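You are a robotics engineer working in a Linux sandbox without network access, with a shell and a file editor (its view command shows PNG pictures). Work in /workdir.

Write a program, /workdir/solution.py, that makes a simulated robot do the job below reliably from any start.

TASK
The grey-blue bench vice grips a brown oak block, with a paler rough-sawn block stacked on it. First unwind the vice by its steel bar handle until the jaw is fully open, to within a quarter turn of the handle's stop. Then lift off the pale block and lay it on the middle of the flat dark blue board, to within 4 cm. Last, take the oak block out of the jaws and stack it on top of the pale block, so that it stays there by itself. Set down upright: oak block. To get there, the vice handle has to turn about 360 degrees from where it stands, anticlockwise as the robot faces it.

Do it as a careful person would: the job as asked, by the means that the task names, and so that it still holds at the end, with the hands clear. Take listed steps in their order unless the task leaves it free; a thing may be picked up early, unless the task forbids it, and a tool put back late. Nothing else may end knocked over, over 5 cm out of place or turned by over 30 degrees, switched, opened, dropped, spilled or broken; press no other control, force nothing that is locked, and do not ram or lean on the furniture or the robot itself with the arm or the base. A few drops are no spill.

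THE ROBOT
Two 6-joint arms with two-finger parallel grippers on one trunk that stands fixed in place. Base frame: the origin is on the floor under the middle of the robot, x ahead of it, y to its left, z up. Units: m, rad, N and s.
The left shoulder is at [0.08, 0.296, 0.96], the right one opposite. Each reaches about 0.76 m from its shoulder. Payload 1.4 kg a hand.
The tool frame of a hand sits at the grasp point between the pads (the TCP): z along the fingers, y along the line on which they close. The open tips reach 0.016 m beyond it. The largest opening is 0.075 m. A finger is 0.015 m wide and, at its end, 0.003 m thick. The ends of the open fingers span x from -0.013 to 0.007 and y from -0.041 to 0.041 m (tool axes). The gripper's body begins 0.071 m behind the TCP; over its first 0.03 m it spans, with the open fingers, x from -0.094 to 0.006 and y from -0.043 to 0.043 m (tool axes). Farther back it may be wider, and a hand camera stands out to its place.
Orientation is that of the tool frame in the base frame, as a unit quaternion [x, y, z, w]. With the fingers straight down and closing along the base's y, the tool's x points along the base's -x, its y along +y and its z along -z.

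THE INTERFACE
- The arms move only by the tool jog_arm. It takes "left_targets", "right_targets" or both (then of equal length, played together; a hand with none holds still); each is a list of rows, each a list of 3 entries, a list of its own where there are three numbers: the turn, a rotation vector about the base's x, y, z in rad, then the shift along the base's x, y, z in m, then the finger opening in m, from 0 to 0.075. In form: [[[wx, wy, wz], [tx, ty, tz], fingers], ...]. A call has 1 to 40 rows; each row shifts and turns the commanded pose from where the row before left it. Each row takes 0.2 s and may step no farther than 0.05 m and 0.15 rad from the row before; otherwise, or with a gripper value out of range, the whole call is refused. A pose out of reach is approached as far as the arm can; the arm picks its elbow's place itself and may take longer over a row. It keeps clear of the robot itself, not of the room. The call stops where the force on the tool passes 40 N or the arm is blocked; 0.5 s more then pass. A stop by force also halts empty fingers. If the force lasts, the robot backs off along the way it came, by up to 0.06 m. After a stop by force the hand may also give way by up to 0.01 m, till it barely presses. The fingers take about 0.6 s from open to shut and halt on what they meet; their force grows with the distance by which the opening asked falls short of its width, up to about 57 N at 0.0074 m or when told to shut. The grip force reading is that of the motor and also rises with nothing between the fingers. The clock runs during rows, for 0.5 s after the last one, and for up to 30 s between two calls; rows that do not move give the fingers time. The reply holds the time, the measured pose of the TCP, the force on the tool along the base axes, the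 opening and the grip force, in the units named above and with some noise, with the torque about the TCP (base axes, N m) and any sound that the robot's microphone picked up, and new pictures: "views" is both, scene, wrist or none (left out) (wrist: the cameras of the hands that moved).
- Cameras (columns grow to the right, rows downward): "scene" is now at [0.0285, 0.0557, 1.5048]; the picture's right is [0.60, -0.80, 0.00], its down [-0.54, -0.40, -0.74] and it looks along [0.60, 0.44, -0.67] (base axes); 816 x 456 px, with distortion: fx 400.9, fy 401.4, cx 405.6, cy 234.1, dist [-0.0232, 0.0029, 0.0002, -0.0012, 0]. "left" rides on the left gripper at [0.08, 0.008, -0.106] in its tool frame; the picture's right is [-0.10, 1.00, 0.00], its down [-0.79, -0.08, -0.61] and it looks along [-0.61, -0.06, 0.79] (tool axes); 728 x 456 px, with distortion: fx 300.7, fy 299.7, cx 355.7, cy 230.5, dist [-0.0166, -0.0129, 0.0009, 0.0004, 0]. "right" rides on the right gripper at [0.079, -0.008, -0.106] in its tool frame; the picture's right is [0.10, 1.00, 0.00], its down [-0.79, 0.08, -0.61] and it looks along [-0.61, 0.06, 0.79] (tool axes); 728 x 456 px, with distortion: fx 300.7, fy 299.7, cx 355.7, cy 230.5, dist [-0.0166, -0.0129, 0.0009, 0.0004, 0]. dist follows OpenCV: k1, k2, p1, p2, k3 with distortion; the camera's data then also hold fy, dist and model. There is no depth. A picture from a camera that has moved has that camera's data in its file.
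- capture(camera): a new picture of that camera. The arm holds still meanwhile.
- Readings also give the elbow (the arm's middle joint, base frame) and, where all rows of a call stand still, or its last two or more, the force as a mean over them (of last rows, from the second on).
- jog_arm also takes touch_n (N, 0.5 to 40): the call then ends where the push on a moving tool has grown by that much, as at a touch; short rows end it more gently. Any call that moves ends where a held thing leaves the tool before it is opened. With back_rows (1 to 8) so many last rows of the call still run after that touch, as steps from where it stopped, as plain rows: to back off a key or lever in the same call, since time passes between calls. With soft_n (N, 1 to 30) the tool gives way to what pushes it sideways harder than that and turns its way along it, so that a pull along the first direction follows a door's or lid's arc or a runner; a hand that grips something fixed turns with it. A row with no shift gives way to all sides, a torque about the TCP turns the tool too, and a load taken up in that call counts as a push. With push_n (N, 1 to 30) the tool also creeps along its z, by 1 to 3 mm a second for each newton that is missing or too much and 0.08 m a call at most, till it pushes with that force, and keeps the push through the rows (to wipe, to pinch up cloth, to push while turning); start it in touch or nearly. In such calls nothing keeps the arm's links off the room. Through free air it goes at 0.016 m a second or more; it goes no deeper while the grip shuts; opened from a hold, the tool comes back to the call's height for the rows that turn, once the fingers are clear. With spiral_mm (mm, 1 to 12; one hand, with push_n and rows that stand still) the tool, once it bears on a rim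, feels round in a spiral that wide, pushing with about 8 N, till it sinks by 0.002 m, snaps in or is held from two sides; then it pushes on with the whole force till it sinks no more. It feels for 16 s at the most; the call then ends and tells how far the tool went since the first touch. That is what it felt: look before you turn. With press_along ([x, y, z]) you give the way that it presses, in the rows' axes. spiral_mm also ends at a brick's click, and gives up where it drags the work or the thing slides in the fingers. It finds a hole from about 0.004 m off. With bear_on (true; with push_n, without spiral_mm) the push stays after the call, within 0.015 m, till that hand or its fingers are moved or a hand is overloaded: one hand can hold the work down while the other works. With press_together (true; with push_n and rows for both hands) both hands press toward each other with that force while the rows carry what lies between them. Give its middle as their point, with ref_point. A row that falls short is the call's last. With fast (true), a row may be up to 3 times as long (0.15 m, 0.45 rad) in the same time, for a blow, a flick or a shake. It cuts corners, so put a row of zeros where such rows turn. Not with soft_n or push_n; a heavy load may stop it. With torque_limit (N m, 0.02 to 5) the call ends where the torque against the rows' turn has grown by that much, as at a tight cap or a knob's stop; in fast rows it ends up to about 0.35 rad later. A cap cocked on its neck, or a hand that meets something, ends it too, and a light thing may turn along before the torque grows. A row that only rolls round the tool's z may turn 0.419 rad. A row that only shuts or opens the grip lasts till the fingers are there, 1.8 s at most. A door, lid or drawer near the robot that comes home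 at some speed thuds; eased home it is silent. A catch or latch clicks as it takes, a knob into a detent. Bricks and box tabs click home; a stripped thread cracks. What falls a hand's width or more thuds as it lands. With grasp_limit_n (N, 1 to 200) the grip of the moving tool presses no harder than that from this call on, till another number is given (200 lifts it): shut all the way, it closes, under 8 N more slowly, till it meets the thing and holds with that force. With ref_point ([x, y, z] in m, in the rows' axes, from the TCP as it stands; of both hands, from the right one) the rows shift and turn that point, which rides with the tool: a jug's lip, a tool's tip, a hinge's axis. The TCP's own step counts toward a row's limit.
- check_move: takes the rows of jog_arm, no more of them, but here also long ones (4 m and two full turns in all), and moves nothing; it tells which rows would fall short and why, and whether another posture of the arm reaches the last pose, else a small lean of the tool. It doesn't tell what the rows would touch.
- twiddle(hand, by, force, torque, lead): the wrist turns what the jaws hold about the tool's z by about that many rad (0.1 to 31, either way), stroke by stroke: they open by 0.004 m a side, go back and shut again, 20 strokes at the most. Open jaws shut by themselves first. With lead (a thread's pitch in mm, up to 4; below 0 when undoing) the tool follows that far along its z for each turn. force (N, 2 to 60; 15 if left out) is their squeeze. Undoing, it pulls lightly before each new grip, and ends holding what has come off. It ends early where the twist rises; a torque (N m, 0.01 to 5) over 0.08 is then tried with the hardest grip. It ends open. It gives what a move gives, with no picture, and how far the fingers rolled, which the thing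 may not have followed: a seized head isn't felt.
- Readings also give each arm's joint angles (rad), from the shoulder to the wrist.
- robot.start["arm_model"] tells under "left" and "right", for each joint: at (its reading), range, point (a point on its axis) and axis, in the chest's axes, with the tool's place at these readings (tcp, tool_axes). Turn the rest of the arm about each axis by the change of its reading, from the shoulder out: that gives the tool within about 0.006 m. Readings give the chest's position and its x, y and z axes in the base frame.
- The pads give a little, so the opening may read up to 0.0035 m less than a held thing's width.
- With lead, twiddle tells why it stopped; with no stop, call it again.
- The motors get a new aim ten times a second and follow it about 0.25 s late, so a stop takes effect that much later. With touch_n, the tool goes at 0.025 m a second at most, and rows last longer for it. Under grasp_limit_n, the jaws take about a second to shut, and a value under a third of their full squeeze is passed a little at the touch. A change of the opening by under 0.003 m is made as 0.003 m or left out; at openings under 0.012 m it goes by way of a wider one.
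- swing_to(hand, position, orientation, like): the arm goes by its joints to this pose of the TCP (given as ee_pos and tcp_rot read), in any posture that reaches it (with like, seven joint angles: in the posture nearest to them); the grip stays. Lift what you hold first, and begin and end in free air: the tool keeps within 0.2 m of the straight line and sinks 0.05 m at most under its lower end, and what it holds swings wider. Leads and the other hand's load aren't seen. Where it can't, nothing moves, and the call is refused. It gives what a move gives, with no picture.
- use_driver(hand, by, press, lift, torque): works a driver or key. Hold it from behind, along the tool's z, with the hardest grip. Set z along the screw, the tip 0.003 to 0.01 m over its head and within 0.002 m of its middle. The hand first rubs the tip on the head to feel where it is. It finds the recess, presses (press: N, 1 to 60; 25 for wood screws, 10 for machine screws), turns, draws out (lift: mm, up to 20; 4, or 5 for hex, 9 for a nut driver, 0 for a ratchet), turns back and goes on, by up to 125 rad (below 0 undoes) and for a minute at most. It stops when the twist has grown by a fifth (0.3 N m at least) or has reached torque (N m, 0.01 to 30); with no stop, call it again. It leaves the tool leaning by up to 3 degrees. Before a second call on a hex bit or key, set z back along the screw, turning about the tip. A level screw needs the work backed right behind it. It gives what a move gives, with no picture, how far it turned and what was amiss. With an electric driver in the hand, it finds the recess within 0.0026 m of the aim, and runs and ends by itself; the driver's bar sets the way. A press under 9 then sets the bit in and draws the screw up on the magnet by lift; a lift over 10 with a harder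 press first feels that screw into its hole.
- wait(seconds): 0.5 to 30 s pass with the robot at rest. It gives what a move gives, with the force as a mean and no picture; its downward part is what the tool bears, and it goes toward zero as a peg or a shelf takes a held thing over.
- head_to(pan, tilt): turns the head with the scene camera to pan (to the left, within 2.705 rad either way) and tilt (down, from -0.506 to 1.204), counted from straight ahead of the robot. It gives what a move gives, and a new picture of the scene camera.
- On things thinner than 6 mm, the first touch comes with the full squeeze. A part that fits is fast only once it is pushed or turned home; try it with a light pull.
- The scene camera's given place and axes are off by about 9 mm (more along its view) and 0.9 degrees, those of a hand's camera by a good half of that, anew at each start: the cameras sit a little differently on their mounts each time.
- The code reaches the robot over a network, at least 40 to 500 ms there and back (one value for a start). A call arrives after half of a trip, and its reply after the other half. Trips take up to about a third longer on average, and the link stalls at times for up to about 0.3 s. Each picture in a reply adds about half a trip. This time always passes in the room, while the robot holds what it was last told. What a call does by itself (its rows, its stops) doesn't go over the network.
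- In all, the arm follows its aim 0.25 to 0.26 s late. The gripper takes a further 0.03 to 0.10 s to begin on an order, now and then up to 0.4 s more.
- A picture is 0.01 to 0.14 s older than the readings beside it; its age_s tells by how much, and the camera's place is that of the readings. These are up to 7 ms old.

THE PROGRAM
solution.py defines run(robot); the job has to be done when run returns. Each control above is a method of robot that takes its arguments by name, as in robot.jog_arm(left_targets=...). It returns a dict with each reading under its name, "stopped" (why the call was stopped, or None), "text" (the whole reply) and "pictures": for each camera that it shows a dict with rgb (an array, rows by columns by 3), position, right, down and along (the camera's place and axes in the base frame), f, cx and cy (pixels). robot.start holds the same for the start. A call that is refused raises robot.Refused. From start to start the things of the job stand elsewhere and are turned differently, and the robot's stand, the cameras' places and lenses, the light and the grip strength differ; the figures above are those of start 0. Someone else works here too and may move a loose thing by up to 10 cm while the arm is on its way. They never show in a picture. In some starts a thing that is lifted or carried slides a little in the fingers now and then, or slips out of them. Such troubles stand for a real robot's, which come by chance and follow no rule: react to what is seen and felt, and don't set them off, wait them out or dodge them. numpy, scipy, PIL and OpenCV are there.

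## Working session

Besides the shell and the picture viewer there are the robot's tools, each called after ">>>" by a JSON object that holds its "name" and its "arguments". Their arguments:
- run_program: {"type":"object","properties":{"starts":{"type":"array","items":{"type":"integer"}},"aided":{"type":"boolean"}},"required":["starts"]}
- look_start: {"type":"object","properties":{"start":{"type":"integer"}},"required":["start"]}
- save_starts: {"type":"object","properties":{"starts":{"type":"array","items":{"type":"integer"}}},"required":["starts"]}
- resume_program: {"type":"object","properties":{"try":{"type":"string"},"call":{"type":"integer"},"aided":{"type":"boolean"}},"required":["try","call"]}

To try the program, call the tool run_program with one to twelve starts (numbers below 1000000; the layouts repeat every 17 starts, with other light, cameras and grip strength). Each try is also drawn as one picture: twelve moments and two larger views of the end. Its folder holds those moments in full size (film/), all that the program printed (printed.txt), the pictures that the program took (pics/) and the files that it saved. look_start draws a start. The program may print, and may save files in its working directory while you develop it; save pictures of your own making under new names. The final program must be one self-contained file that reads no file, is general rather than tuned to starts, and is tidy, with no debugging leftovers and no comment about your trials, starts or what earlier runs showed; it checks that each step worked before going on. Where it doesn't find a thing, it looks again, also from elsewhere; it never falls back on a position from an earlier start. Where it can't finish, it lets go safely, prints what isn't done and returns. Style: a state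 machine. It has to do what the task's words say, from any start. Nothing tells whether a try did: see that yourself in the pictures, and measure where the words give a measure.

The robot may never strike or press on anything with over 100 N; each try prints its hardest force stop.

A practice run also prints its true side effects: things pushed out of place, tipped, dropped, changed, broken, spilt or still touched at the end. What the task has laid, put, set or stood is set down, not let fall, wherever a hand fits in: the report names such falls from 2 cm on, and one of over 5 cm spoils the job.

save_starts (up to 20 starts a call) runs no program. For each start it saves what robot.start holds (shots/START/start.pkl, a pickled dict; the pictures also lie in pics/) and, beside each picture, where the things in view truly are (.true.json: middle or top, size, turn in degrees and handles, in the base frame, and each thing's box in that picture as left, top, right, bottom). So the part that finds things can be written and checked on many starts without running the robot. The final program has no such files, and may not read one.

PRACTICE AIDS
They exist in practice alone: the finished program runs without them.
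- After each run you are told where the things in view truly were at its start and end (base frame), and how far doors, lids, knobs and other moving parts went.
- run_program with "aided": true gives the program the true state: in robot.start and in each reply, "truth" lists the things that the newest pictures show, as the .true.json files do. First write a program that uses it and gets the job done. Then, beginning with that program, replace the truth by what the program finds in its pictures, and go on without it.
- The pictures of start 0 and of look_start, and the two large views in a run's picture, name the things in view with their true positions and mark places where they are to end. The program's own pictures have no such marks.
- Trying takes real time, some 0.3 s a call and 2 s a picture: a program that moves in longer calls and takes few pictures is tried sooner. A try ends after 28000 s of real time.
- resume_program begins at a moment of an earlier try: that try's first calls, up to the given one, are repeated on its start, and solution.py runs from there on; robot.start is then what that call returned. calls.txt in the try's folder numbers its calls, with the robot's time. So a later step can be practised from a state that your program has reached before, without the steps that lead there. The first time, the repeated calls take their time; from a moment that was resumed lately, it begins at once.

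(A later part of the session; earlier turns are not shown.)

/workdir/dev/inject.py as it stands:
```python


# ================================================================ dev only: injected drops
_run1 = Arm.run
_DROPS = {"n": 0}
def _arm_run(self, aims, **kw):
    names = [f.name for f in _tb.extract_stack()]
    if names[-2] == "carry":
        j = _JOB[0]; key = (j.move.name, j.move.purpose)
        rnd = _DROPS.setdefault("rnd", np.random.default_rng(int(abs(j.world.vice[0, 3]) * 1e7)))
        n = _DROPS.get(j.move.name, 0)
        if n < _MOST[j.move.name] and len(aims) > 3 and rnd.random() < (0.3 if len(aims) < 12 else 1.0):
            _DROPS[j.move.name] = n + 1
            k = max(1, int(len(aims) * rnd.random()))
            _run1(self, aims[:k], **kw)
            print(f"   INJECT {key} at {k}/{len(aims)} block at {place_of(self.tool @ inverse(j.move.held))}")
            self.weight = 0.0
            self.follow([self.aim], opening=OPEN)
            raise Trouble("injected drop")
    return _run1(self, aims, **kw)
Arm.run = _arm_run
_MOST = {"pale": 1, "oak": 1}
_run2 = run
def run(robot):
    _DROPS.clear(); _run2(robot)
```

```bash
cd /workdir && ls -la && ls src dev runs && wc -l src/*.py && cat dev/build.sh
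```

```text
total 112
drwxr-xr-x  8 agent agent  4096 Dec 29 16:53 .
drwxr-xr-x 22 root  root   4096 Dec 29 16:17 ..
drwxr-xr-x  5 agent agent  4096 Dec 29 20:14 dev
drwxr-xr-x  2 agent agent  4096 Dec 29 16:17 pics
drwxr-xr-x 35 agent agent  4096 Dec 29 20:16 runs
drwxr-xr-x 22 agent agent  4096 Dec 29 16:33 shots
-rw-r--r--  1 agent agent 78799 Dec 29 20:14 solution.py
drwxr-xr-x  2 agent agent  4096 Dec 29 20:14 src
drwxr-xr-x  3 agent agent  4096 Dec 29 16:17 start0
dev:
__pycache__
bench.pkl
bench_held.py
bench_make.py
bench_run.py
bench_scene.py
build.sh
common.py
dims.py
dims2.py
ed.py
fits.py
fric.py
harness.py
inject.py
jbias.py
kin.py
lay.py
lib.py
mc_plans.py
plans.py
sheet.py
show.py
sol.py
src_007
src_009
viz.py
wire.py

runs:
002_start0
003_start0
004_start0
005_start0
006_start0
007_start1
007_start14
007_start15
007_start3
007_start6
007_start7
008_start15
008_start2
008_start6
008_start7
009_start21
009_start22
009_start23
009_start25
009_start26
009_start27
009_start28
009_start29
009_start30
009_start33
010_start34
010_start35
010_start38
010_start40
010_start41
010_start43
010_start46
010_start47

src:
1_geom.py
2_shapes.py
3_vision.py
4_world.py
5_arm.py
6_plan.py
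7_job.py
  157 src/1_geom.py
  134 src/2_shapes.py
  311 src/3_vision.py
  132 src/4_world.py
  159 src/5_arm.py
  271 src/6_plan.py
  346 src/7_job.py
 1510 total
#!/bin/bash
# build.sh [final]
cd /workdir/src; cat $(ls [0-9]_*.py) > /workdir/dev/sol.py
if [ "$1" = final ]; then cp /workdir/dev/sol.py /workdir/solution.py; elif [ "$1" = dev ]; then cat /workdir/dev/sol.py /workdir/dev/harness.py > /workdir/solution.py; elif [ "$1" = drop ]; then cat /workdir/dev/sol.py /workdir/dev/harness.py /workdir/dev/inject.py > /workdir/solution.py; fi
```

```bash
cd /workdir && cat src/1_*.py src/2_*.py src/3_*.py
```

```text
"""Unwind a bench vice, lay the pale block on the dark board and stack the oak block on it."""
from dataclasses import dataclass, replace
from enum import Enum, auto
from functools import cached_property
from itertools import product

import cv2
import numpy as np
from scipy.spatial.transform import Rotation

rad = np.radians
UP = np.array([0.0, 0.0, 1.0])


# ---------------------------------------------------------------- poses (4 x 4 matrices, also in stacks)

def unit(v):
    return v / np.maximum(np.linalg.norm(v, axis=-1, keepdims=True), 1e-12)


def pose(position=(0.0, 0.0, 0.0), rotation=np.eye(3)):
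    position = np.asarray(position, float)
    out = np.zeros(np.broadcast_shapes(position.shape[:-1], rotation.shape[:-2]) + (4, 4))
    out[..., :3, :3], out[..., :3, 3], out[..., 3, 3] = rotation, position, 1.0
    return out


def place_of(T):
    return T[..., :3, 3]


def turn_of(T):
    return T[..., :3, :3]


def inverse(T):
    back = np.swapaxes(turn_of(T), -1, -2)
    return pose(-(back @ place_of(T)[..., None])[..., 0], back)


def apply(T, points):
    """Points (n, 3) carried by one pose or by each of a stack of poses."""
    return np.asarray(points, float) @ np.swapaxes(turn_of(T), -1, -2) + place_of(T)[..., None, :]


def shifted(T, step):
    return pose(place_of(T) + step, turn_of(T))


def about(axis, angle):
    """Rotation matrices about x (0), y (1) or z (2)."""
    angle = np.asarray(angle, float)
    i, j = (axis + 1) % 3, (axis + 2) % 3
    out = np.zeros(angle.shape + (3, 3))
    out[..., axis, axis] = 1.0
    out[..., i, i] = out[..., j, j] = np.cos(angle)
    out[..., j, i], out[..., i, j] = np.sin(angle), -np.sin(angle)
    return out


def spin(vector):
    return Rotation.from_rotvec(vector).as_matrix()


def spin_between(first, second):
    """Rotation vector that takes the orientation of the first pose to that of the second."""
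    return Rotation.from_matrix(turn_of(second) @ np.swapaxes(turn_of(first), -1, -2)).as_rotvec()


def heading(T):
    return np.arctan2(T[..., 1, 0], T[..., 0, 0])


def flat(position, yaw):
    return pose(position, about(2, yaw))


def pointing(yaw, pitch, roll=0.0):
    """Tool orientation with the fingers toward yaw, pitched down; at roll 0 they close level."""
    return about(2, yaw) @ about(1, np.pi / 2 + np.asarray(pitch)) @ about(2, roll)


def twist(steps, pivot):
    """Motions that turn by steps[3:] about the pivot and shift by steps[:3]."""
    turns = spin(steps[..., 3:])
    return pose(steps[..., :3] + pivot - turns @ pivot, turns)


def nudged(T, step):
    """Poses shifted by step[:3] and turned about their own origins by step[3:]."""
    return pose(place_of(T) + step[:3], spin(step[3:]) @ turn_of(T))


def step_between(first, second):
    return np.r_[place_of(second) - place_of(first), spin_between(first, second)]


def line(start, end, step=0.02, turn=0.1):
    """Evenly spaced poses from just after start to end."""
    shift, vector = place_of(end) - place_of(start), spin_between(start, end)
    count = max(1, int(np.ceil(max(np.linalg.norm(shift) / step, np.linalg.norm(vector) / turn))))
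    share = np.arange(1, count + 1)[:, None] / count
    return pose(place_of(start) + share * shift, spin(share * vector) @ turn_of(start))


def polyline(poses, step=0.02, turn=0.1):
    return np.concatenate([line(a, b, step, turn) for a, b in zip(poses, poses[1:])])


# ---------------------------------------------------------------- the arms

ARM_BASE = {"left": np.array([0.06, 0.3, 0.96]), "right": np.array([0.06, -0.3, 0.96])}
SHOULDER_OUT, UPPER_ARM, WRIST_LINK = 0.02, 0.264, 0.074
FOREARM = np.array([-0.06, 0.0, 0.245])
WRIST_TO_TCP = np.array([0.044, 0.0, 0.1663])
JOINT_LOW = np.array([-2.58, -1.535, 0.035, -1.535, -1.535, -2.059])
JOINT_HIGH = np.array([2.58, 2.059, 3.054, 1.535, 1.535, 2.059])
OPEN = 0.075


def forward(side, q):
    """Tool pose, and the frames of upper arm, forearm and wrist link, at joint angles q."""
    swivel = about(2, q[..., 0])
    upper = pose(ARM_BASE[side] + SHOULDER_OUT * swivel[..., 0], swivel @ about(1, q[..., 1]))
    fore = upper @ pose((0, 0, UPPER_ARM), about(1, q[..., 2]))
    link = fore @ pose(FOREARM, about(1, q[..., 3]))
    wrist = link @ pose((0, 0, WRIST_LINK), about(0, q[..., 4]) @ about(2, q[..., 5]))
    return wrist @ pose(WRIST_TO_TCP), (upper, fore, link)


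def backward(side, T):
    """Joint angles for tool poses, and how far (m) they are inside the arm's reach and joint ranges."""
    wrist = place_of(T) - turn_of(T) @ WRIST_TO_TCP - ARM_BASE[side]
    swivel = np.arctan2(wrist[..., 1], wrist[..., 0])
    m = about(2, -swivel) @ turn_of(T)
    pitch = np.arctan2(m[..., 0, 2], m[..., 2, 2])
    out = np.hypot(wrist[..., 0], wrist[..., 1]) - SHOULDER_OUT - WRIST_LINK * np.sin(pitch)
    up = wrist[..., 2] - WRIST_LINK * np.cos(pitch)
    span, fore = np.hypot(out, up), np.linalg.norm(FOREARM)
    bend = np.arccos(np.clip((span ** 2 - UPPER_ARM ** 2 - fore ** 2) / (2 * UPPER_ARM * fore), -1, 1))
    shoulder = np.arctan2(out, up) - np.arctan2(fore * np.sin(bend), UPPER_ARM + fore * np.cos(bend))
    elbow = bend - np.arctan2(FOREARM[0], FOREARM[2])
    q = np.stack([swivel, shoulder, elbow, (pitch - shoulder - elbow + np.pi) % (2 * np.pi) - np.pi,
                  np.arcsin(np.clip(-m[..., 1, 2], -1, 1)), np.arctan2(m[..., 1, 0], m[..., 1, 1])], -1)
    room = np.minimum(q - JOINT_LOW, JOINT_HIGH - q).min(-1)
    return q, np.minimum(UPPER_ARM + fore - span, 0.15 * room)


def leaning(side, tools):
    """Joint angles for a stack of tool poses; where one is just out of reach, the tool leans and keeps its place."""
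    nods = spin(0.01 * np.concatenate([np.eye(3), -np.eye(3)]))
    for _ in range(10):
        leans = pose(place_of(tools)[:, None], nods @ turn_of(tools)[:, None])
        best = leans[np.arange(len(tools)), backward(side, leans)[1].argmax(1)]
        tools = np.where(backward(side, tools)[1][:, None, None] < 0.006, best, tools)
    return backward(side, tools)[0]


# ---------------------------------------------------------------- shapes of the things and of the robot

@dataclass(frozen=True)
class Solid:
    """A box; with rod set, a cylinder along its x axis; with a wire, just the outline through those points."""
    frame: np.ndarray
    half: np.ndarray
    colour: str = ""
    bevel: float = 0.0
    rod: bool = False
    wire: tuple = ()

    def moved(self, T):
        return replace(self, frame=T @ self.frame)

    def planes(self, grow=0.0):
        normals = np.concatenate([turn_of(self.frame).T, -turn_of(self.frame).T])
        return np.c_[normals, -normals @ place_of(self.frame) - np.tile(self.half, 2) - grow]

    def corners(self, grow=0.0):
        return apply(self.frame, np.array(list(product((1, -1), repeat=3))) * (self.half + grow))

    def distance(self, points):
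        beyond = np.abs((points - place_of(self.frame)) @ turn_of(self.frame)) - self.half
        return np.linalg.norm(np.maximum(beyond, 0), axis=-1) + np.minimum(beyond.max(-1), 0)


def box(x, y, z, colour="", bevel=0.0):
    limits = np.array([x, y, z], float)
    return Solid(pose(limits.mean(1)), np.ptp(limits, axis=1) / 2, colour, bevel)


def rod(frame, start, end, radius, colour):
    return Solid(frame @ pose(((start + end) / 2, 0, 0)), np.array([abs(end - start) / 2, radius, radius]), colour,
                 rod=True)


def moved(solids, T):
    return [solid.moved(T) for solid in solids]


# The loose things, each about its own middle with its length along x.
SHAPES = {"pale": Solid(pose(), np.array([0.09, 0.0225, 0.0225]), "pale"),
          "oak": Solid(pose(), np.array([0.08, 0.0225, 0.035]), "oak"),
          "board": Solid(pose(), np.array([0.15, 0.075, 0.0095]), "navy")}
WEIGHTS = {"pale": 2.0, "oak": 3.3}
BLOCK_WIDTH = 0.045

# The vice's frame lies on the bench under the gripped block, with x along the screw, away from the handle.
SCREW_HEIGHT, BAR_OUT, HUB_WIDTH, LEAD = 0.055, 0.1485, 0.026, 0.009
SEATS = {"oak": flat((0.0, 0.0, 0.095), np.pi / 2), "pale": pose((0.0, 0.0, 0.1525))}
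BENCH_HEIGHT, BENCH_EDGE = 0.9, -0.085
BENCH = box((BENCH_EDGE, 0.6), (-1.2, 1.2), (-0.04, 0.0), "wood")
# The arms keep to the strip of bench round the vice; the wall and the tools to either side are kept clear of.
STRIP = np.array([(BENCH_EDGE, 0.55), (-0.3, 0.42)])
OFF_LIMITS = (box((0.1, 0.6), (0.42, 1.2), (0.0, 0.2)), box((0.18, 0.6), (0.42, 1.2), (0.0, 0.8)),
              box((-0.02, 0.6), (-1.2, -0.3), (0.0, 0.17)), box((0.55, 0.7), (-1.2, 1.2), (0.0, 1.0)))
TRUNK = (box((-0.12, 0.06), (-0.1, 0.1), (0.0, 1.65)), box((-0.12, 0.14), (-0.4, 0.4), (0.84, 0.9)))


def jaw_travel(turned):
    return LEAD * turned / (2 * np.pi)


def vice_body(turned):
    """Foot, bed, fixed jaw, sliding jaw and nut after unwinding by this angle."""
    out = jaw_travel(turned)
    return [box((-0.061, 0.1215), (-0.071, 0.071), (0.0, 0.0165), "blue", 0.0055),
            box((-0.067, 0.11), (-0.0455, 0.0455), (0.0165, 0.0595), "blue", 0.005),
            box((0.026, 0.0775), (-0.06, 0.06), (0.0595, 0.1135), "blue", 0.006),
            box((-0.062 - out, -0.027 - out), (-0.06, 0.06), (0.0595, 0.1145), "blue", 0.0055),
            box((-0.1265 - out, -0.0625 - out), (-0.03, 0.03), (0.029, 0.0885), "blue", 0.005)]


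def vice_handle(turned, slant):
    """Hub, bar and end caps; slant is the bar's angle from level, anticlockwise as seen from the front."""
    hub = pose((-BAR_OUT - jaw_travel(turned), 0, SCREW_HEIGHT), about(0, -slant))
    bar = hub @ flat((0, 0, 0), np.pi / 2)
    return [rod(hub, -0.0138, 0.022, 0.0133, "steel"), rod(bar, -0.07, 0.07, 0.0057, "steel"),
            rod(bar, -0.081, -0.069, 0.0096, "black"), rod(bar, 0.069, 0.081, 0.0096, "black")]


def finger_corners(width, sign):
    outline = [(0.007, 0.016, 0.003), (-0.008, 0.016, 0.003), (0.007, -0.066, 0.03), (-0.075, -0.066, 0.03)]
    return np.array([(x, sign * (width / 2 + y), z) for x, z, thick in outline for y in (0.0, thick)])


FINGER_WIRE = np.array([(-0.038, 0.0, -0.026), (-0.0075, 0.0, 0.0155), (0.005, 0.0, 0.016), (0.005, 0.0026, 0.016),
                        (0.005, 0.0074, -0.0106), (0.005, 0.025, -0.0527), (0.005, 0.025, -0.062)])


def finger_wires(width):
    """The outlines of the two fingers, as the hand's own camera sees them."""
    wires = [(FINGER_WIRE + (0, width / 2, 0)) * (1, sign, 1) for sign in (1, -1)]
    return [Solid(pose(), np.zeros(3), "black", wire=tuple(wire)) for wire in wires]


def hand_balls(width):
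    """Spheres (x, y, z, radius) in the tool frame that fill the fingers, the gripper's body and its camera."""
    finger = [(0.005, 0.002, 0.014), (-0.006, 0.002, 0.014), (0.005, 0.002, -0.004), (0.005, 0.008, -0.004),
              (-0.022, 0.004, -0.006), (0.005, 0.002, -0.025), (0.005, 0.015, -0.025), (-0.04, 0.006, -0.026),
              (0.005, 0.002, -0.045), (0.005, 0.022, -0.045), (0.005, 0.002, -0.064), (0.005, 0.029, -0.064),
              (-0.06, 0.015, -0.045), (-0.045, 0.029, -0.064), (-0.092, 0.002, -0.06), (-0.092, 0.025, -0.064)]
    balls = [(x, sign * (width / 2 + y), z, 0.002) for x, y, z in finger for sign in (1, -1)]
    balls += [(x, y, -0.076, 0.011) for x in (-0.004, -0.025, -0.045, -0.083) for y in (-0.033, -0.011, 0.011, 0.033)]
    balls += [(-0.044, 0, z, 0.032) for z in (-0.11, -0.14, -0.17)]
    balls += [(x, 0, -0.117, 0.006) for x in (0.0, 0.02, 0.04, 0.06)] + [(0.088, 0, -0.118, 0.019)]
    return np.array(balls)


# Spheres and boxes of the upper arm, the forearm and the wrist link, each in its own frame.
LINK_BALLS = (np.array([(0, 0, z, 0.045) for z in (0.09, 0.17, 0.264)]),
              np.array([(-0.06, 0, z, 0.04) for z in (0.04, 0.1, 0.16, 0.245)]),
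              np.array([(0, 0, 0.03, 0.035), (-0.06, 0, 0.074, 0.04)]))
LINK_BOXES = (box((-0.04, 0.04), (-0.05, 0.05), (-0.06, 0.3)), box((-0.095, 0.035), (-0.05, 0.05), (-0.04, 0.09)),
              box((-0.09, -0.03), (-0.035, 0.035), (0.09, 0.28)), box((-0.09, 0.03), (-0.04, 0.04), (-0.03, 0.11)))
GRIPPER_BOXES = (box((-0.094, 0.007), (-0.045, 0.045), (-0.09, -0.066)),
                 box((-0.076, -0.012), (-0.032, 0.032), (-0.2, -0.09)),
                 box((0.072, 0.104), (-0.022, 0.022), (-0.134, -0.102)))


def hand_outlines(tool, width, grow):
    """Corners of convex pieces that cover the fingers and the front of the gripper."""
    around = grow * np.concatenate([np.eye(3), -np.eye(3)])
    fingers = [(finger_corners(width, sign)[:, None] + around).reshape(-1, 3) for sign in (1, -1)]
    return [apply(tool, corners) for corners in fingers + [GRIPPER_BOXES[0].corners(grow)]]


def arm_solids(side, tool):
    upper, fore, link = forward(side, backward(side, tool)[0])[1]
    links = [solid.moved(frame) for solid, frame in zip(LINK_BOXES, (upper, fore, fore, link))]
    return links + moved(GRIPPER_BOXES, tool)


# ---------------------------------------------------------------- seeing: models of the things are fitted to pictures

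def ramp(value, zero, one):
    return np.clip((value - zero) / (one - zero), 0.0, 1.0)


COLOURS = ("blue", "navy", "oak", "pale", "wood", "steel", "black")
WAYS = 12


def edge_distances(image, clear):
    """How far (px) each pixel lies from a faint and from a strong edge, for each way that edges may face."""
    y, x = np.mgrid[-6:7, -6:7]
    sizes = []
    for angle in np.pi * np.arange(WAYS) / WAYS:
        across, along = x * np.cos(angle) + y * np.sin(angle), y * np.cos(angle) - x * np.sin(angle)
        kernel = across * np.exp(-across ** 2 / 2 - along ** 2 / 14)
        sizes.append(cv2.magnitude(*cv2.split(cv2.filter2D(image, -1, kernel / kernel[across > 0].sum()))))
    top, facing = np.max(sizes, 0), np.pi * np.argmax(sizes, 0) / WAYS
    at, step = np.dstack(np.indices(top.shape)[::-1]), np.dstack([np.cos(facing), np.sin(facing)])
    beside = [cv2.remap(top, (at + sign * step).astype(np.float32), None, cv2.INTER_LINEAR) for sign in (1, -1)]
    crest = top * (top >= np.maximum(*beside)) * clear
    return [[cv2.distanceTransform(((crest < least) | (size < 0.85 * top)).astype(np.uint8), cv2.DIST_L2, 3)
             for size in sizes] for least in (0.04, 0.12)]


class View:
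    """A picture, its camera and the parts of the robot (convex, by their corners) that hide things in it."""

    def __init__(self, picture, screens=(), correction=pose()):
        axes = np.column_stack([picture["right"], picture["down"], picture["along"]])
        self.frame = correction @ pose(picture["position"], Rotation.from_matrix(axes).as_matrix())
        self.focal = np.array([picture["f"], picture.get("fy", picture["f"])])
        self.centre = np.array([picture["cx"], picture["cy"]])
        self.dist = np.asarray(picture.get("dist", np.zeros(5)), float)
        self.size = np.array(picture["rgb"].shape[1::-1])
        log = np.log(picture["rgb"].astype(np.float32) + 8.0)
        light, blue = log.mean(2), cv2.GaussianBlur(log[..., 2] - log[..., 0], (0, 0), 0.8)
        wood = (blue < np.median(blue)) & (light > np.median(light))
        self.image = np.dstack([light - np.median(light[wood]), blue - np.median(blue[wood])])
        self.layers = {}
        clear = np.ones(self.size[::-1], np.uint8)
        for corners in screens:
            corners = corners[self.ahead(corners)]
            if len(corners) > 2:
                cv2.fillConvexPoly(clear, cv2.convexHull(np.rint(self.pixels(corners)).astype(np.int32)), 0)
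        wooden = (self.image[..., 1] < 0.2) & (self.image[..., 0] > -0.8)
        self.clear = np.pad((clear | cv2.erode(wooden.astype(np.uint8), np.ones((7, 7))))[4:-4, 4:-4], 4)

    @property
    def eye(self):
        return place_of(self.frame)

    def pixels(self, points):
        local = (points - self.eye) @ turn_of(self.frame)
        depth = np.maximum(local[..., 2], 1e-3)
        x, y = np.clip(local[..., 0] / depth, -1.7, 1.7), np.clip(local[..., 1] / depth, -1.3, 1.3)
        k1, k2, p1, p2, k3 = self.dist
        r = x * x + y * y
        gain = 1 + r * (k1 + r * (k2 + r * k3))
        bent = [x * gain + 2 * p1 * x * y + p2 * (r + 2 * x * x), y * gain + p1 * (r + 2 * y * y) + 2 * p2 * x * y]
        return np.stack(bent, -1) * self.focal + self.centre

    def ahead(self, points):
        return (points - self.eye) @ self.frame[:3, 2] > 0.01

    def shows(self, points):
        return self.ahead(points) & (self.clear.ravel()[self.index(points)] > 0)

    def hidden(self, points, hulls):
        """Which points lie behind or within one of the convex hulls."""
        out = np.zeros(len(points), bool)
        for planes in hulls:
            start = planes[:, :3] @ self.eye + planes[:, 3]
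            rate = (points - self.eye) @ planes[:, :3].T
            cross = -start / np.where(np.abs(rate) < 1e-9, 1e-9, rate)
            enter = np.where(rate < 0, cross, 0.0).max(1, initial=0.0)
            out |= enter < np.where(rate >= 0, cross, 1.0).min(1, initial=1.0)
        return out

    @cached_property
    def distances(self):
        return np.array(edge_distances(self.image, self.clear))

    @cached_property
    def likeness(self):
        light, blue = cv2.GaussianBlur(self.image, (0, 0), 1.0).transpose(2, 0, 1)
        wood = ramp(blue, 0.35, 0.2)
        return [ramp(blue, 0.25, 0.55), ramp(blue, 0.3, 0.55) * ramp(light, -0.3, -0.6),
                wood * (0.5 + 0.5 * ramp(blue, 0.0, -0.15)),
                wood * ramp(blue, -0.3, -0.1) * (0.6 + 0.4 * ramp(light, -0.1, 0.25)), wood,
                ramp(blue, 0.1, 0.3), ramp(light, -0.4, -0.8) * ramp(blue, 0.1, 0.3)]

    def layer(self, blur):
        """At this blur, for each pixel: its nearness to edges facing each way, and its likeness to each colour."""
        if blur not in self.layers:
            near = np.maximum(1 - self.distances / (2.0 * blur + 1.0), 0).mean(0)
            edges = np.array([plane - 0.5 * cv2.blur(plane, (41, 41)) for plane in near])
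            colours = np.array([cv2.GaussianBlur(plane, (0, 0), 0.6 * blur) for plane in self.likeness])
            edges[:, self.clear == 0], colours[:, self.clear == 0] = 0.1, 0.3
            self.layers[blur] = edges.reshape(WAYS, -1), colours.reshape(len(COLOURS), -1)
        return self.layers[blur]

    def index(self, points):
        at = np.clip(np.rint(self.pixels(points)), 0, self.size - 1).astype(int)
        return at[..., 1] * self.size[0] + at[..., 0]


def solid_edges(solid, eye):
    """The edges of a solid that can show from the eye, as pairs of ends in its own frame."""
    eye, half, edges = apply(inverse(solid.frame), [eye])[0], solid.half, []
    if solid.wire:
        return list(zip(solid.wire, solid.wire[1:]))
    if solid.rod:
        toward = np.arctan2(eye[2], eye[1])
        graze = np.arccos(min(1.0, half[1] / np.hypot(eye[1], eye[2])))
        rim = lambda x, angle: np.array([x, half[1] * np.cos(angle), half[1] * np.sin(angle)])
        edges += [(rim(-half[0], angle), rim(half[0], angle)) for angle in (toward - graze, toward + graze)]
        for x in (-half[0], half[0]):
            arc = np.linspace(-np.pi, np.pi, 11) if eye[0] / x > 1 else np.linspace(-graze, graze, 6)
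            edges += [(rim(x, toward + a), rim(x, toward + b)) for a, b in zip(arc, arc[1:])]
        return edges
    axes = np.eye(3)
    for along, first, second in product(range(3), (1, -1), (1, -1)):
        normals = np.array([first * axes[(along + 1) % 3], second * axes[(along + 2) % 3]])
        middle = normals.sum(0) * (half - solid.bevel)
        sight = unit((eye - middle) * (1 - axes[along]))
        facing = normals @ sight > 0.0
        if facing.any():
            outward = unit(normals.sum(0) if facing.all() else np.cross(axes[along], sight))
            middle = middle + solid.bevel * outward * np.sign(outward @ normals.sum(0))
            reach = axes[along] * (half[along] - solid.bevel)
            edges.append((middle - reach, middle + reach))
    return edges


def edge_points(solid, view):
    """Points along those edges, closer on short ones so that these have their say, and the edges' directions."""
    points, ways = [np.zeros((0, 3))], [np.zeros((0, 3))]
    for ends in solid_edges(solid, view.eye):
        start, end = apply(solid.frame, ends)
        length = np.linalg.norm(end - start) * view.focal[0] / np.linalg.norm((start + end) / 2 - view.eye)
        count = int(np.clip(round(min(length / 2, 2 * np.sqrt(length))), 1, 50))
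        points.append(start + (np.arange(count)[:, None] + 0.5) / count * (end - start))
        ways.append(np.tile(unit(end - start), (count, 1)))
    return np.concatenate(points), np.concatenate(ways)


def solid_faces(solid, eye):
    """Points on the faces of a solid that can show from the eye, in its own frame."""
    eye, half = apply(inverse(solid.frame), [eye])[0], solid.half
    if solid.wire:
        return 0.7 * np.array(solid.wire) + 0.3 * np.mean(solid.wire, 0)
    if solid.rod:
        return np.linspace(-0.8, 0.8, 2 + int(half[0] / 0.008))[:, None] * half * (1, 0, 0)
    ticks = [np.linspace(-1, 1, 2 + min(8, int(size / 0.012))) * (size - 0.005) for size in half]
    points = [np.zeros((0, 3))]
    for axis, sign in product(range(3), (1, -1)):
        if sign * eye[axis] - half[axis] > 0.15 * np.linalg.norm(eye):
            points.append(np.array(list(product(*[[sign * half[k]] if k == axis else ticks[k] for k in range(3)]))))
    return np.concatenate(points)


class Template:
    """What some solids show in a view: points on their edges, and coloured points on their faces."""

    def __init__(self, view, solids, others=(), anywhere=False):
        self.view = view
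        points, ways, spots, colours = [], [], [], []
        for solid in solids:
            hulls = [other.planes(-0.0015) for other in [*solids, *others] if other is not solid]
            shown = lambda at: (anywhere | view.shows(at)) & ~view.hidden(at, hulls)
            edge, way = edge_points(solid, view)
            face = apply(solid.frame, solid_faces(solid, view.eye))
            keep = shown(edge)
            points.append(edge[keep])
            ways.append(way[keep])
            spots.append(face[shown(face)])
            colours.append(np.full(len(spots[-1]), COLOURS.index(solid.colour)))
        points, ways = np.concatenate(points), np.concatenate(ways)
        along = view.pixels(points + 0.001 * ways) - view.pixels(points)
        full = 0.001 * view.focal[0] / np.linalg.norm(points - view.eye, axis=1)
        broadside = np.linalg.norm(along, axis=1) > 0.25 * full
        self.points, self.along = points[broadside], unit(along[broadside])
        self.across = self.along[:, ::-1] * (1, -1)
        self.facing = np.rint(np.arctan2(self.across[:, 1], self.across[:, 0]) * WAYS / np.pi).astype(int) % WAYS
        self.spots, self.colours = np.concatenate(spots), np.concatenate(colours)

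    @property
    def scant(self):
        return len(self.points) < 12 or len(self.spots) < 2

    def score(self, motions, blur, most=160):
        """How well the picture agrees (0 to 1) with the solids after each of these motions."""
        some = slice(None, None, 1 + len(self.points) // most)
        edge = self.view.layer(blur)[0][self.facing[some], self.view.index(apply(motions, self.points[some]))]
        return 0.7 * edge.mean(-1) + 0.3 * self.colour(motions, blur, most // 2)

    def colour(self, motions, blur, most):
        few = slice(None, None, 1 + len(self.spots) // most)
        return self.view.layer(blur)[1][self.colours[few], self.view.index(apply(motions, self.spots[few]))].mean(-1)

    def offsets(self, reach):
        """For each edge point, how far across (px) the picture's edge lies, and how distinct that is."""
        steps = np.arange(-reach - 1, reach + 1.01, 0.5)
        grid = (self.view.pixels(self.points)[:, None, None] + steps[:, None, None] * self.across[:, None, None]
                + np.linspace(-3, 3, 5)[:, None] * self.along[:, None, None]).astype(np.float32)
        grid = grid.reshape(len(self.points), -1, 2)
        strip = cv2.remap(self.view.image, grid, None, cv2.INTER_LINEAR, borderMode=cv2.BORDER_REPLICATE)
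        profile = strip.reshape(len(self.points), len(steps), 5, 2).mean(2)
        jump, steps = np.linalg.norm(profile[:, 3:] - profile[:, :-3], axis=-1), (steps[3:] + steps[:-3]) / 2
        peaks = (jump[:, 1:-1] >= jump[:, :-2]) & (jump[:, 1:-1] > jump[:, 2:])
        merit = peaks * jump[:, 1:-1] / (jump[:, 1:-1] + 0.15) * np.exp(-(steps[1:-1] / reach) ** 2)
        rows, best = np.arange(len(jump)), merit.argmax(1) + 1
        before, top, after = jump[rows, best - 1], jump[rows, best], jump[rows, best + 1]
        offset = steps[best] + 0.25 * (before - after) / np.minimum(before - 2 * top + after, -1e-6)
        return np.clip(offset, -reach, reach), peaks.any(1) * ramp(top, 0.025, 0.12)


@dataclass
class Fit:
    """The motion that brings a model onto a picture, and how well its edges and its colours agree there."""
    motion: np.ndarray
    found: float = 0.0
    colour: float = 0.0
    edges: int = 0

    @property
    def merit(self):
        return self.found ** 2 * (0.3 + 0.7 * self.colour) * self.edges / (self.edges + 15)

    @property
    def plausible(self):
        return self.found > 0.55 and self.colour > 0.3 and self.edges >= 20


def roughly_align(template, pivot, spread, blurs, tries):
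    """Motions within the spread (6 x 6, shift then turn) that suit the picture, from crowds that evolve apart."""
    random, crowds = np.random.default_rng(0), np.arange(tries)[:, None]
    states = 1.2 * random.normal(size=(tries, 800, 6))
    states[0, 0] = 0.0
    for blur in np.repeat(blurs, 5):
        motions = twist(states.reshape(-1, 6) @ spread.T, pivot)
        merit = template.score(motions, blur).reshape(tries, -1) - 0.003 * (states ** 2).sum(-1)
        elite = states[crowds, np.argsort(-merit)[:, :25]]
        parent, first, second = elite[crowds, random.integers(25, size=(3, tries, 200))]
        share, noise = random.random((2, tries, 200, 1)), 0.03 * blur * random.normal(size=parent.shape)
        states = np.concatenate([elite, parent + 0.7 * share[0] * (first - second) + share[1] * noise], 1)
    return states[:, 0]


def polish(view, solids, pivot, spread, others, state):
    """Draw the solids' edges onto those of the picture, from a motion that is nearly right."""
    for reach in (4.0, 3.0, 2.5, 2.0, 2.0):
        motion = twist(spread @ state, pivot)
        template = Template(view, moved(solids, motion), others)
        if template.scant:
            return Fit(pose())
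        offset, weight = template.offsets(reach)
        varied = twist((state + 0.01 * np.eye(6)) @ spread.T, pivot) @ inverse(motion)
        change = view.pixels(apply(varied, template.points)) - view.pixels(template.points)
        slope, step = (change * template.across).sum(-1).T / 0.01, np.zeros(6)
        for _ in range(6):
            trust = 0.5 * weight / (1 + ((offset - slope @ step) / (0.3 * reach)) ** 2) ** 2
            step = np.linalg.solve(slope.T * trust @ slope + np.eye(6), slope.T * trust @ offset - state)
        state = state + step
    found = float(np.mean(weight * (np.abs(offset - slope @ step) < 1.2)))
    return Fit(twist(spread @ state, pivot), found, float(template.colour(pose(), 1, 400)), len(offset))


def fit(view, solids, pivot, spread, others=(), blurs=(4, 2, 1), tries=1):
    """Fit solids to a view as one rigid body that may shift, and turn about the pivot, by about spread."""
    spread, template = np.diag(spread) if np.ndim(spread) == 1 else spread, Template(view, solids, others)
    if template.scant:
        return Fit(pose())
    states = roughly_align(template, pivot, spread, blurs, tries)
    return max((polish(view, solids, pivot, spread, others, state) for state in states), key=lambda entry: entry.merit)


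def likely_places(view, solids, spots, yaws, count, spacing):
    """The level poses, among these spots and headings, at which the solids look most like the picture."""
    spots = spots[view.shows(spots)]
    if not len(spots):
        return []
    tiles = np.unique(np.floor(spots[:, :2] / 0.35), axis=0, return_inverse=True)[1].ravel()
    ranked = []
    for tile, yaw in product(range(tiles.max() + 1), yaws):
        near = spots[tiles == tile]
        template = Template(view, moved(solids, flat(near.mean(0), yaw)), anywhere=True)
        scores = template.score(pose(near - near.mean(0)), 3, 120)
        ranked += [(scores[k], flat(near[k], yaw)) for k in np.argsort(-scores)[:12]]
    best = []
    for _, place in sorted(ranked, key=lambda entry: -entry[0]):
        alike = (np.linalg.norm(place_of(place - other)) < spacing
                 and abs(np.cos(heading(place) - heading(other))) > 0.93 for other in best)
        if len(best) < count and not any(alike):
            best.append(place)
    return best


def best_fit(view, solids, guesses, spread, others=(), **search):
    """Fit solids, given about their own origin, from each guessed pose: the best pose and its fit."""
    fits = [(guess, fit(view, moved(solids, guess), place_of(guess), spread, others, **search)) for guess in guesses]
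    guess, best = max(fits, key=lambda entry: entry[1].merit, default=(pose(), Fit(pose())))
    return best.motion @ guess, best


def grid(*ticks):
    return np.stack(np.meshgrid(*ticks, indexing="ij"), -1).reshape(-1, len(ticks))
```

```bash
cd /workdir && cat src/4_*.py src/5_*.py
```

```text
# ---------------------------------------------------------------- what is known of the bench

def level(T):
    return flat(place_of(T), heading(T))


def apart(first, second):
    """How far (m) the ends of a block are from where they were, whichever way round it is taken."""
    ends = np.array([(0.08, 0, 0), (-0.08, 0, 0)])
    return min(np.linalg.norm(apply(first, ends) - apply(second, sign * ends), axis=1).max() for sign in (1, -1))


def tilt(T):
    return np.arccos(np.clip(T[2, 2], -1, 1))


def outline(name):
    return grid(np.linspace(-1, 1, 9), (-1, 1), (-1, 1)) * SHAPES[name].half


def gaps(points, solids):
    return np.min([solid.distance(points) for solid in solids], 0)


def find_vice(view):
    """The vice's frame, from a picture of it with both blocks in their seats, or None."""
    solids = vice_body(0.0) + [SHAPES[name].moved(seat) for name, seat in SEATS.items()]
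    spots = grid(np.arange(0.3, 1.05, 0.012), np.arange(-0.7, 0.7, 0.012), [BENCH_HEIGHT])
    blueness = view.layer(4)[1][COLOURS.index("blue"), view.index(spots + 0.05 * UP)]
    guesses = likely_places(view, solids, spots[blueness > 0.15], rad(np.arange(-90, 91, 15)), 14, 0.07)
    vice, best = best_fit(view, solids, guesses, (0.02, 0.02, 0.015, 0.01, 0.01, 0.1))
    return level(vice) if best.merit > 0.33 else None


class World:
    """The vice, how far it is unwound, and where the loose things were last seen."""

    def __init__(self, vice):
        self.vice, self.turned, self.first_slant, self.unwound = vice, 0.0, 0.0, False
        self.places = {name: vice @ seat for name, seat in SEATS.items()}

    @property
    def slant(self):
        return self.first_slant + self.turned

    def solid(self, name):
        return SHAPES[name].moved(self.places[name])

    def body(self):
        return moved(vice_body(self.turned), self.vice)

    def handle(self):
        return moved(vice_handle(self.turned, self.slant), self.vice)

    def solids(self, *without):
        return self.body() + self.handle() + [self.solid(name) for name in self.places if name not in without]

    def obstacles(self, *without):
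        return self.solids(*without) + moved([BENCH, *OFF_LIMITS], self.vice) + list(TRUNK)

    def hub(self):
        return self.vice @ pose((-BAR_OUT - jaw_travel(self.turned), 0, SCREW_HEIGHT))

    def offset(self, name, support):
        return place_of(inverse(self.places[support]) @ self.places[name])

    def rests_on(self, name, support):
        offset, half = self.offset(name, support), SHAPES[support].half
        return (np.abs(offset[:2]) < half[:2]).all() and abs(offset[2] - half[2] - SHAPES[name].half[2]) < 0.012

    def in_jaws(self, name):
        offset = place_of(inverse(self.vice @ SEATS["oak"]) @ self.places[name])
        return name == "oak" and (np.abs(offset) < (0.05, 0.015, 0.015)).all()

    def supports(self, name):
        under = {"board": [], "pale": ["board", "oak"], "oak": ["board", "pale"]}[name]
        return [self.solid(other) for other in under if other in self.places] + self.body()

    def resting(self, name, spots):
        """Where the thing's middle would be if it rested at these spots on whatever is there."""
        spots = np.c_[spots[:, :2], np.full(len(spots), self.vice[2, 3])]
        for solid in self.supports(name):
            over = (np.abs(apply(inverse(solid.frame), spots)[:, :2]) < solid.half[:2]).all(1)
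            spots[over, 2] = np.maximum(spots[over, 2], solid.frame[2, 3] + solid.half[2])
        return spots + SHAPES[name].half[2] * UP

    def refit_vice(self, view):
        """Fit the vice, its blocks and the bench's edge again, and measure the bar's slant."""
        edge = box((BENCH_EDGE, 0.6), (-0.5, 0.5), (-0.04, 0.0), "wood").moved(self.vice)
        solids = self.body() + [self.solid(name) for name in SEATS] + [edge]
        result = fit(view, solids, place_of(self.vice), (0.012, 0.012, 0.012, 0.012, 0.012, 0.03), self.handle())
        self.vice = level(result.motion @ self.vice)
        self.places.update({name: self.vice @ seat for name, seat in SEATS.items()})
        self.see_bar(view, pose(), rad(np.arange(-90, 90, 10)))

    def see_bar(self, view, motion, errors):
        """Note by which of these angles the bar stands farther round than was thought."""
        body, handle = moved(self.body(), motion), moved(self.handle()[1:], motion)
        hub = motion @ self.hub()
        turns = hub @ pose(rotation=about(0, -errors)) @ inverse(hub)
        scores = [Template(view, moved(handle, turn), body, anywhere=True).score(pose(), 2) for turn in turns]
        if self.turned:
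            self.turned += errors[np.argmax(scores)]
        else:
            self.first_slant += errors[np.argmax(scores)]

    def sight(self, view, name, guesses):
        spread = (0.01, 0.01, 0.002, 0.02, 0.02, 0.08)
        place, best = best_fit(view, [SHAPES[name]], guesses, spread, self.solids(name), tries=3)
        seated = name in SEATS and apart(place, self.vice @ SEATS[name]) < 0.008
        return self.vice @ SEATS[name] if seated else level(place), best

    def search(self, view, name):
        """The thing's place, where it last was or else anywhere on the strip of bench, or None."""
        last, here = self.sight(view, name, [self.places[name]] if name in self.places else [])
        if here.found > 0.78 and here.merit > 0.3:
            return last
        spots = apply(self.vice, grid(*[np.arange(low, high, 0.01) for low, high in STRIP], [0.0]))
        guesses = likely_places(view, [SHAPES[name]], self.resting(name, spots), rad(np.arange(0, 180, 10)), 12, 0.025)
        guesses = [guess for guess in guesses if gaps(apply(guess, outline(name)), self.supports(name)).min() > -0.01]
        other, there = self.sight(view, name, guesses)
        if there.merit > max(0.28, here.merit + 0.05):
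            return other
        return last if here.plausible else None

    def locate(self, view, name):
        """Look for a thing and note its place; tells whether it was found."""
        place = self.search(view, name)
        if place is not None:
            self.places[name] = place
        return place is not None

# ---------------------------------------------------------------- driving the arms

STIFFNESS = np.array([80.0, 80.0, 80.0, 10.0, 10.0, 10.0])
FRICTION = np.array([0.003, 0.009, 0.005, 0.007, 0.006, 0.004])
PARKED = {"left": np.array([1.1, -0.35, 1.35, 0.9, 0.0, 0.0]), "right": np.array([-0.4, -0.35, 1.35, 0.9, 0.0, 0.0])}


class Trouble(Exception):
    """A step did not work."""


class Link:
    """The robot and its latest readings."""

    def __init__(self, robot):
        self.robot, self.readings = robot, dict(robot.start)
        self.fingers = {side: Fit(pose()) for side in ARM_BASE}

    def call(self, control, **arguments):
        try:
            reply = getattr(self.robot, control)(**arguments)
        except self.robot.Refused as refusal:
            raise Trouble(f"{control} was refused: {refusal}") from refusal
        self.readings.update(reply)
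        return reply

    def tool(self, side):
        return pose(self.readings[f"{side}_ee_pos"], Rotation.from_quat(self.readings[f"{side}_tcp_rot"]).as_matrix())

    def width(self, side):
        return self.readings[f"{side}_width"]

    def find_fingers(self, side, picture):
        """A hand's camera sits a little off its given place; where it sees the open fingers tells by how much."""
        view, tool = View(picture), self.tool(side)
        wires = moved(finger_wires(self.width(side)), tool)
        seen = fit(view, wires, view.eye, np.full(6, 0.006), blurs=(12, 6, 3), tries=4)
        if seen.found > max(0.6, self.fingers[side].found):
            self.fingers[side] = replace(seen, motion=inverse(tool) @ seen.motion @ tool)

    def view(self, camera, picture=None):
        picture = picture or self.call("capture", camera=camera)["pictures"][camera]
        if camera != "scene":
            tool, width = self.tool(camera), self.width(camera)
            if self.fingers[camera].found < 0.85 and width > OPEN - 0.005:
                self.find_fingers(camera, picture)
            correction = tool @ inverse(tool @ self.fingers[camera].motion)
            return View(picture, hand_outlines(tool, width, 0.0015), correction)
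        screens = []
        for side in ARM_BASE:
            screens += hand_outlines(self.tool(side), self.width(side), 0.008)
            screens += [solid.corners(0.003) for solid in arm_solids(side, self.tool(side))]
        return View(picture, screens)


class Arm:
    """One arm, driven by poses among the things as they are seen.

    bias is how far its readings lie from that. The soft joints are commanded ahead by lead to overcome their
    friction, and braced against the weight that the hand bears at load_point; trim takes out what error remains.
    """

    def __init__(self, link, side):
        self.link, self.side = link, side
        self.bias, self.opening, self.weight, self.load_point = np.zeros(6), OPEN, 0.0, np.zeros(3)
        self.sighted = self.adrift = False
        self.anchor()

    @property
    def tool(self):
        return nudged(self.link.tool(self.side), -self.bias)

    @property
    def width(self):
        return self.link.width(self.side)

    def joints(self, aims):
        return backward(self.side, shifted(aims, self.bias[:3]))

    def at_joints(self, q):
        return shifted(forward(self.side, q)[0], -self.bias[:3])

    def anchor(self):
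        """After a stop the robot counts its rows from where the hand is."""
        self.command, self.aim = self.link.tool(self.side), self.tool
        self.lead, self.trim = np.zeros(6), np.zeros(6)

    def come_to(self):
        """The hand moves on a little after a stop; once it is free, it shows where the command has stayed."""
        if self.adrift:
            self.anchor()
            self.adrift = False

    def rebias(self, bias):
        self.aim, self.bias = nudged(nudged(self.aim, self.bias), -bias), bias

    def lead_on(self, step):
        self.lead = np.clip(self.lead + 3.0 * step, -FRICTION, FRICTION)
        return self.lead

    def commands(self, aims, weights):
        leads = [self.lead_on(step) for step in np.diff(self.joints(np.array([self.aim, *aims]))[0], axis=0)]
        q = leaning(self.side, nudged(aims, self.bias + self.trim)) + leads
        height = lambda angles: apply(forward(self.side, angles)[0], [self.load_point])[..., 0, 2]
        lever = (height(q[:, None] + 1e-4 * np.eye(6)) - height(q)[:, None]) / 1e-4
        return forward(self.side, np.clip(q + weights[:, None] * lever / STIFFNESS, JOINT_LOW, JOINT_HIGH))[0]

    def follow(self, aims, opening=None, weight=None, **limits):
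        """Run through these poses; returns why the robot stopped short, or None."""
        aims = np.asarray(aims)
        weights = np.linspace(self.weight, self.weight if weight is None else weight, len(aims) + 1)[1:]
        commands = polyline([self.command, *self.commands(aims, weights)], 0.045, 0.14)
        self.aim, self.weight, self.opening = aims[-1], weights[-1], self.opening if opening is None else opening
        for part in np.array_split(commands, -(-len(commands) // 40)):
            steps = [step_between(first, second) for first, second in zip([self.command, *part], part)]
            rows = [[step[3:].tolist(), step[:3].tolist(), self.opening] for step in steps]
            reply = self.link.call("jog_arm", **{f"{self.side}_targets": rows}, **limits)
            self.command = part[-1]
            if reply["stopped"] or "out of reach" in reply["text"]:
                self.anchor()
                self.adrift = True
                return reply["stopped"] or "out of reach"
        return None

    def run(self, aims, **changes):
        stopped = self.follow(aims, **changes)
        if stopped:
            raise Trouble(f"the {self.side} arm stopped: {stopped}")

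    def move(self, aim, step=0.015, **changes):
        self.run(line(self.aim, aim, step, 5 * step), **changes)

    def hold(self, rows=1, **changes):
        self.run([self.aim] * rows, **changes)

    def settle(self, tolerance=0.003):
        """Trim the command until the readings agree with the aim, unless something holds the hand back."""
        wanted = leaning(self.side, nudged(self.aim, self.bias)[None])[0]
        for last in (False, False, False, True):
            read = self.link.tool(self.side)
            error = step_between(read, forward(self.side, wanted)[0])
            if np.linalg.norm(error[:3]) < tolerance and np.linalg.norm(error[3:]) < rad(1.5):
                return True
            if last or -unit(error[:3]) @ self.link.readings[f"{self.side}_ft_force"] > 12.0:
                return False
            most = np.repeat([0.018, rad(3)], 3)
            self.trim = np.clip(self.trim + 0.7 * error, -most, most)
            self.lead_on((wanted - backward(self.side, read)[0]) / 2)
            self.hold(2)

    def relax(self):
        """Take the strain out of the arm by aiming at where the hand is."""
        self.aim, self.lead, self.trim = self.tool, np.zeros(6), np.zeros(6)
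        self.follow([self.aim])

    def grips(self, width):
        return abs(self.width - width) < 0.006
```

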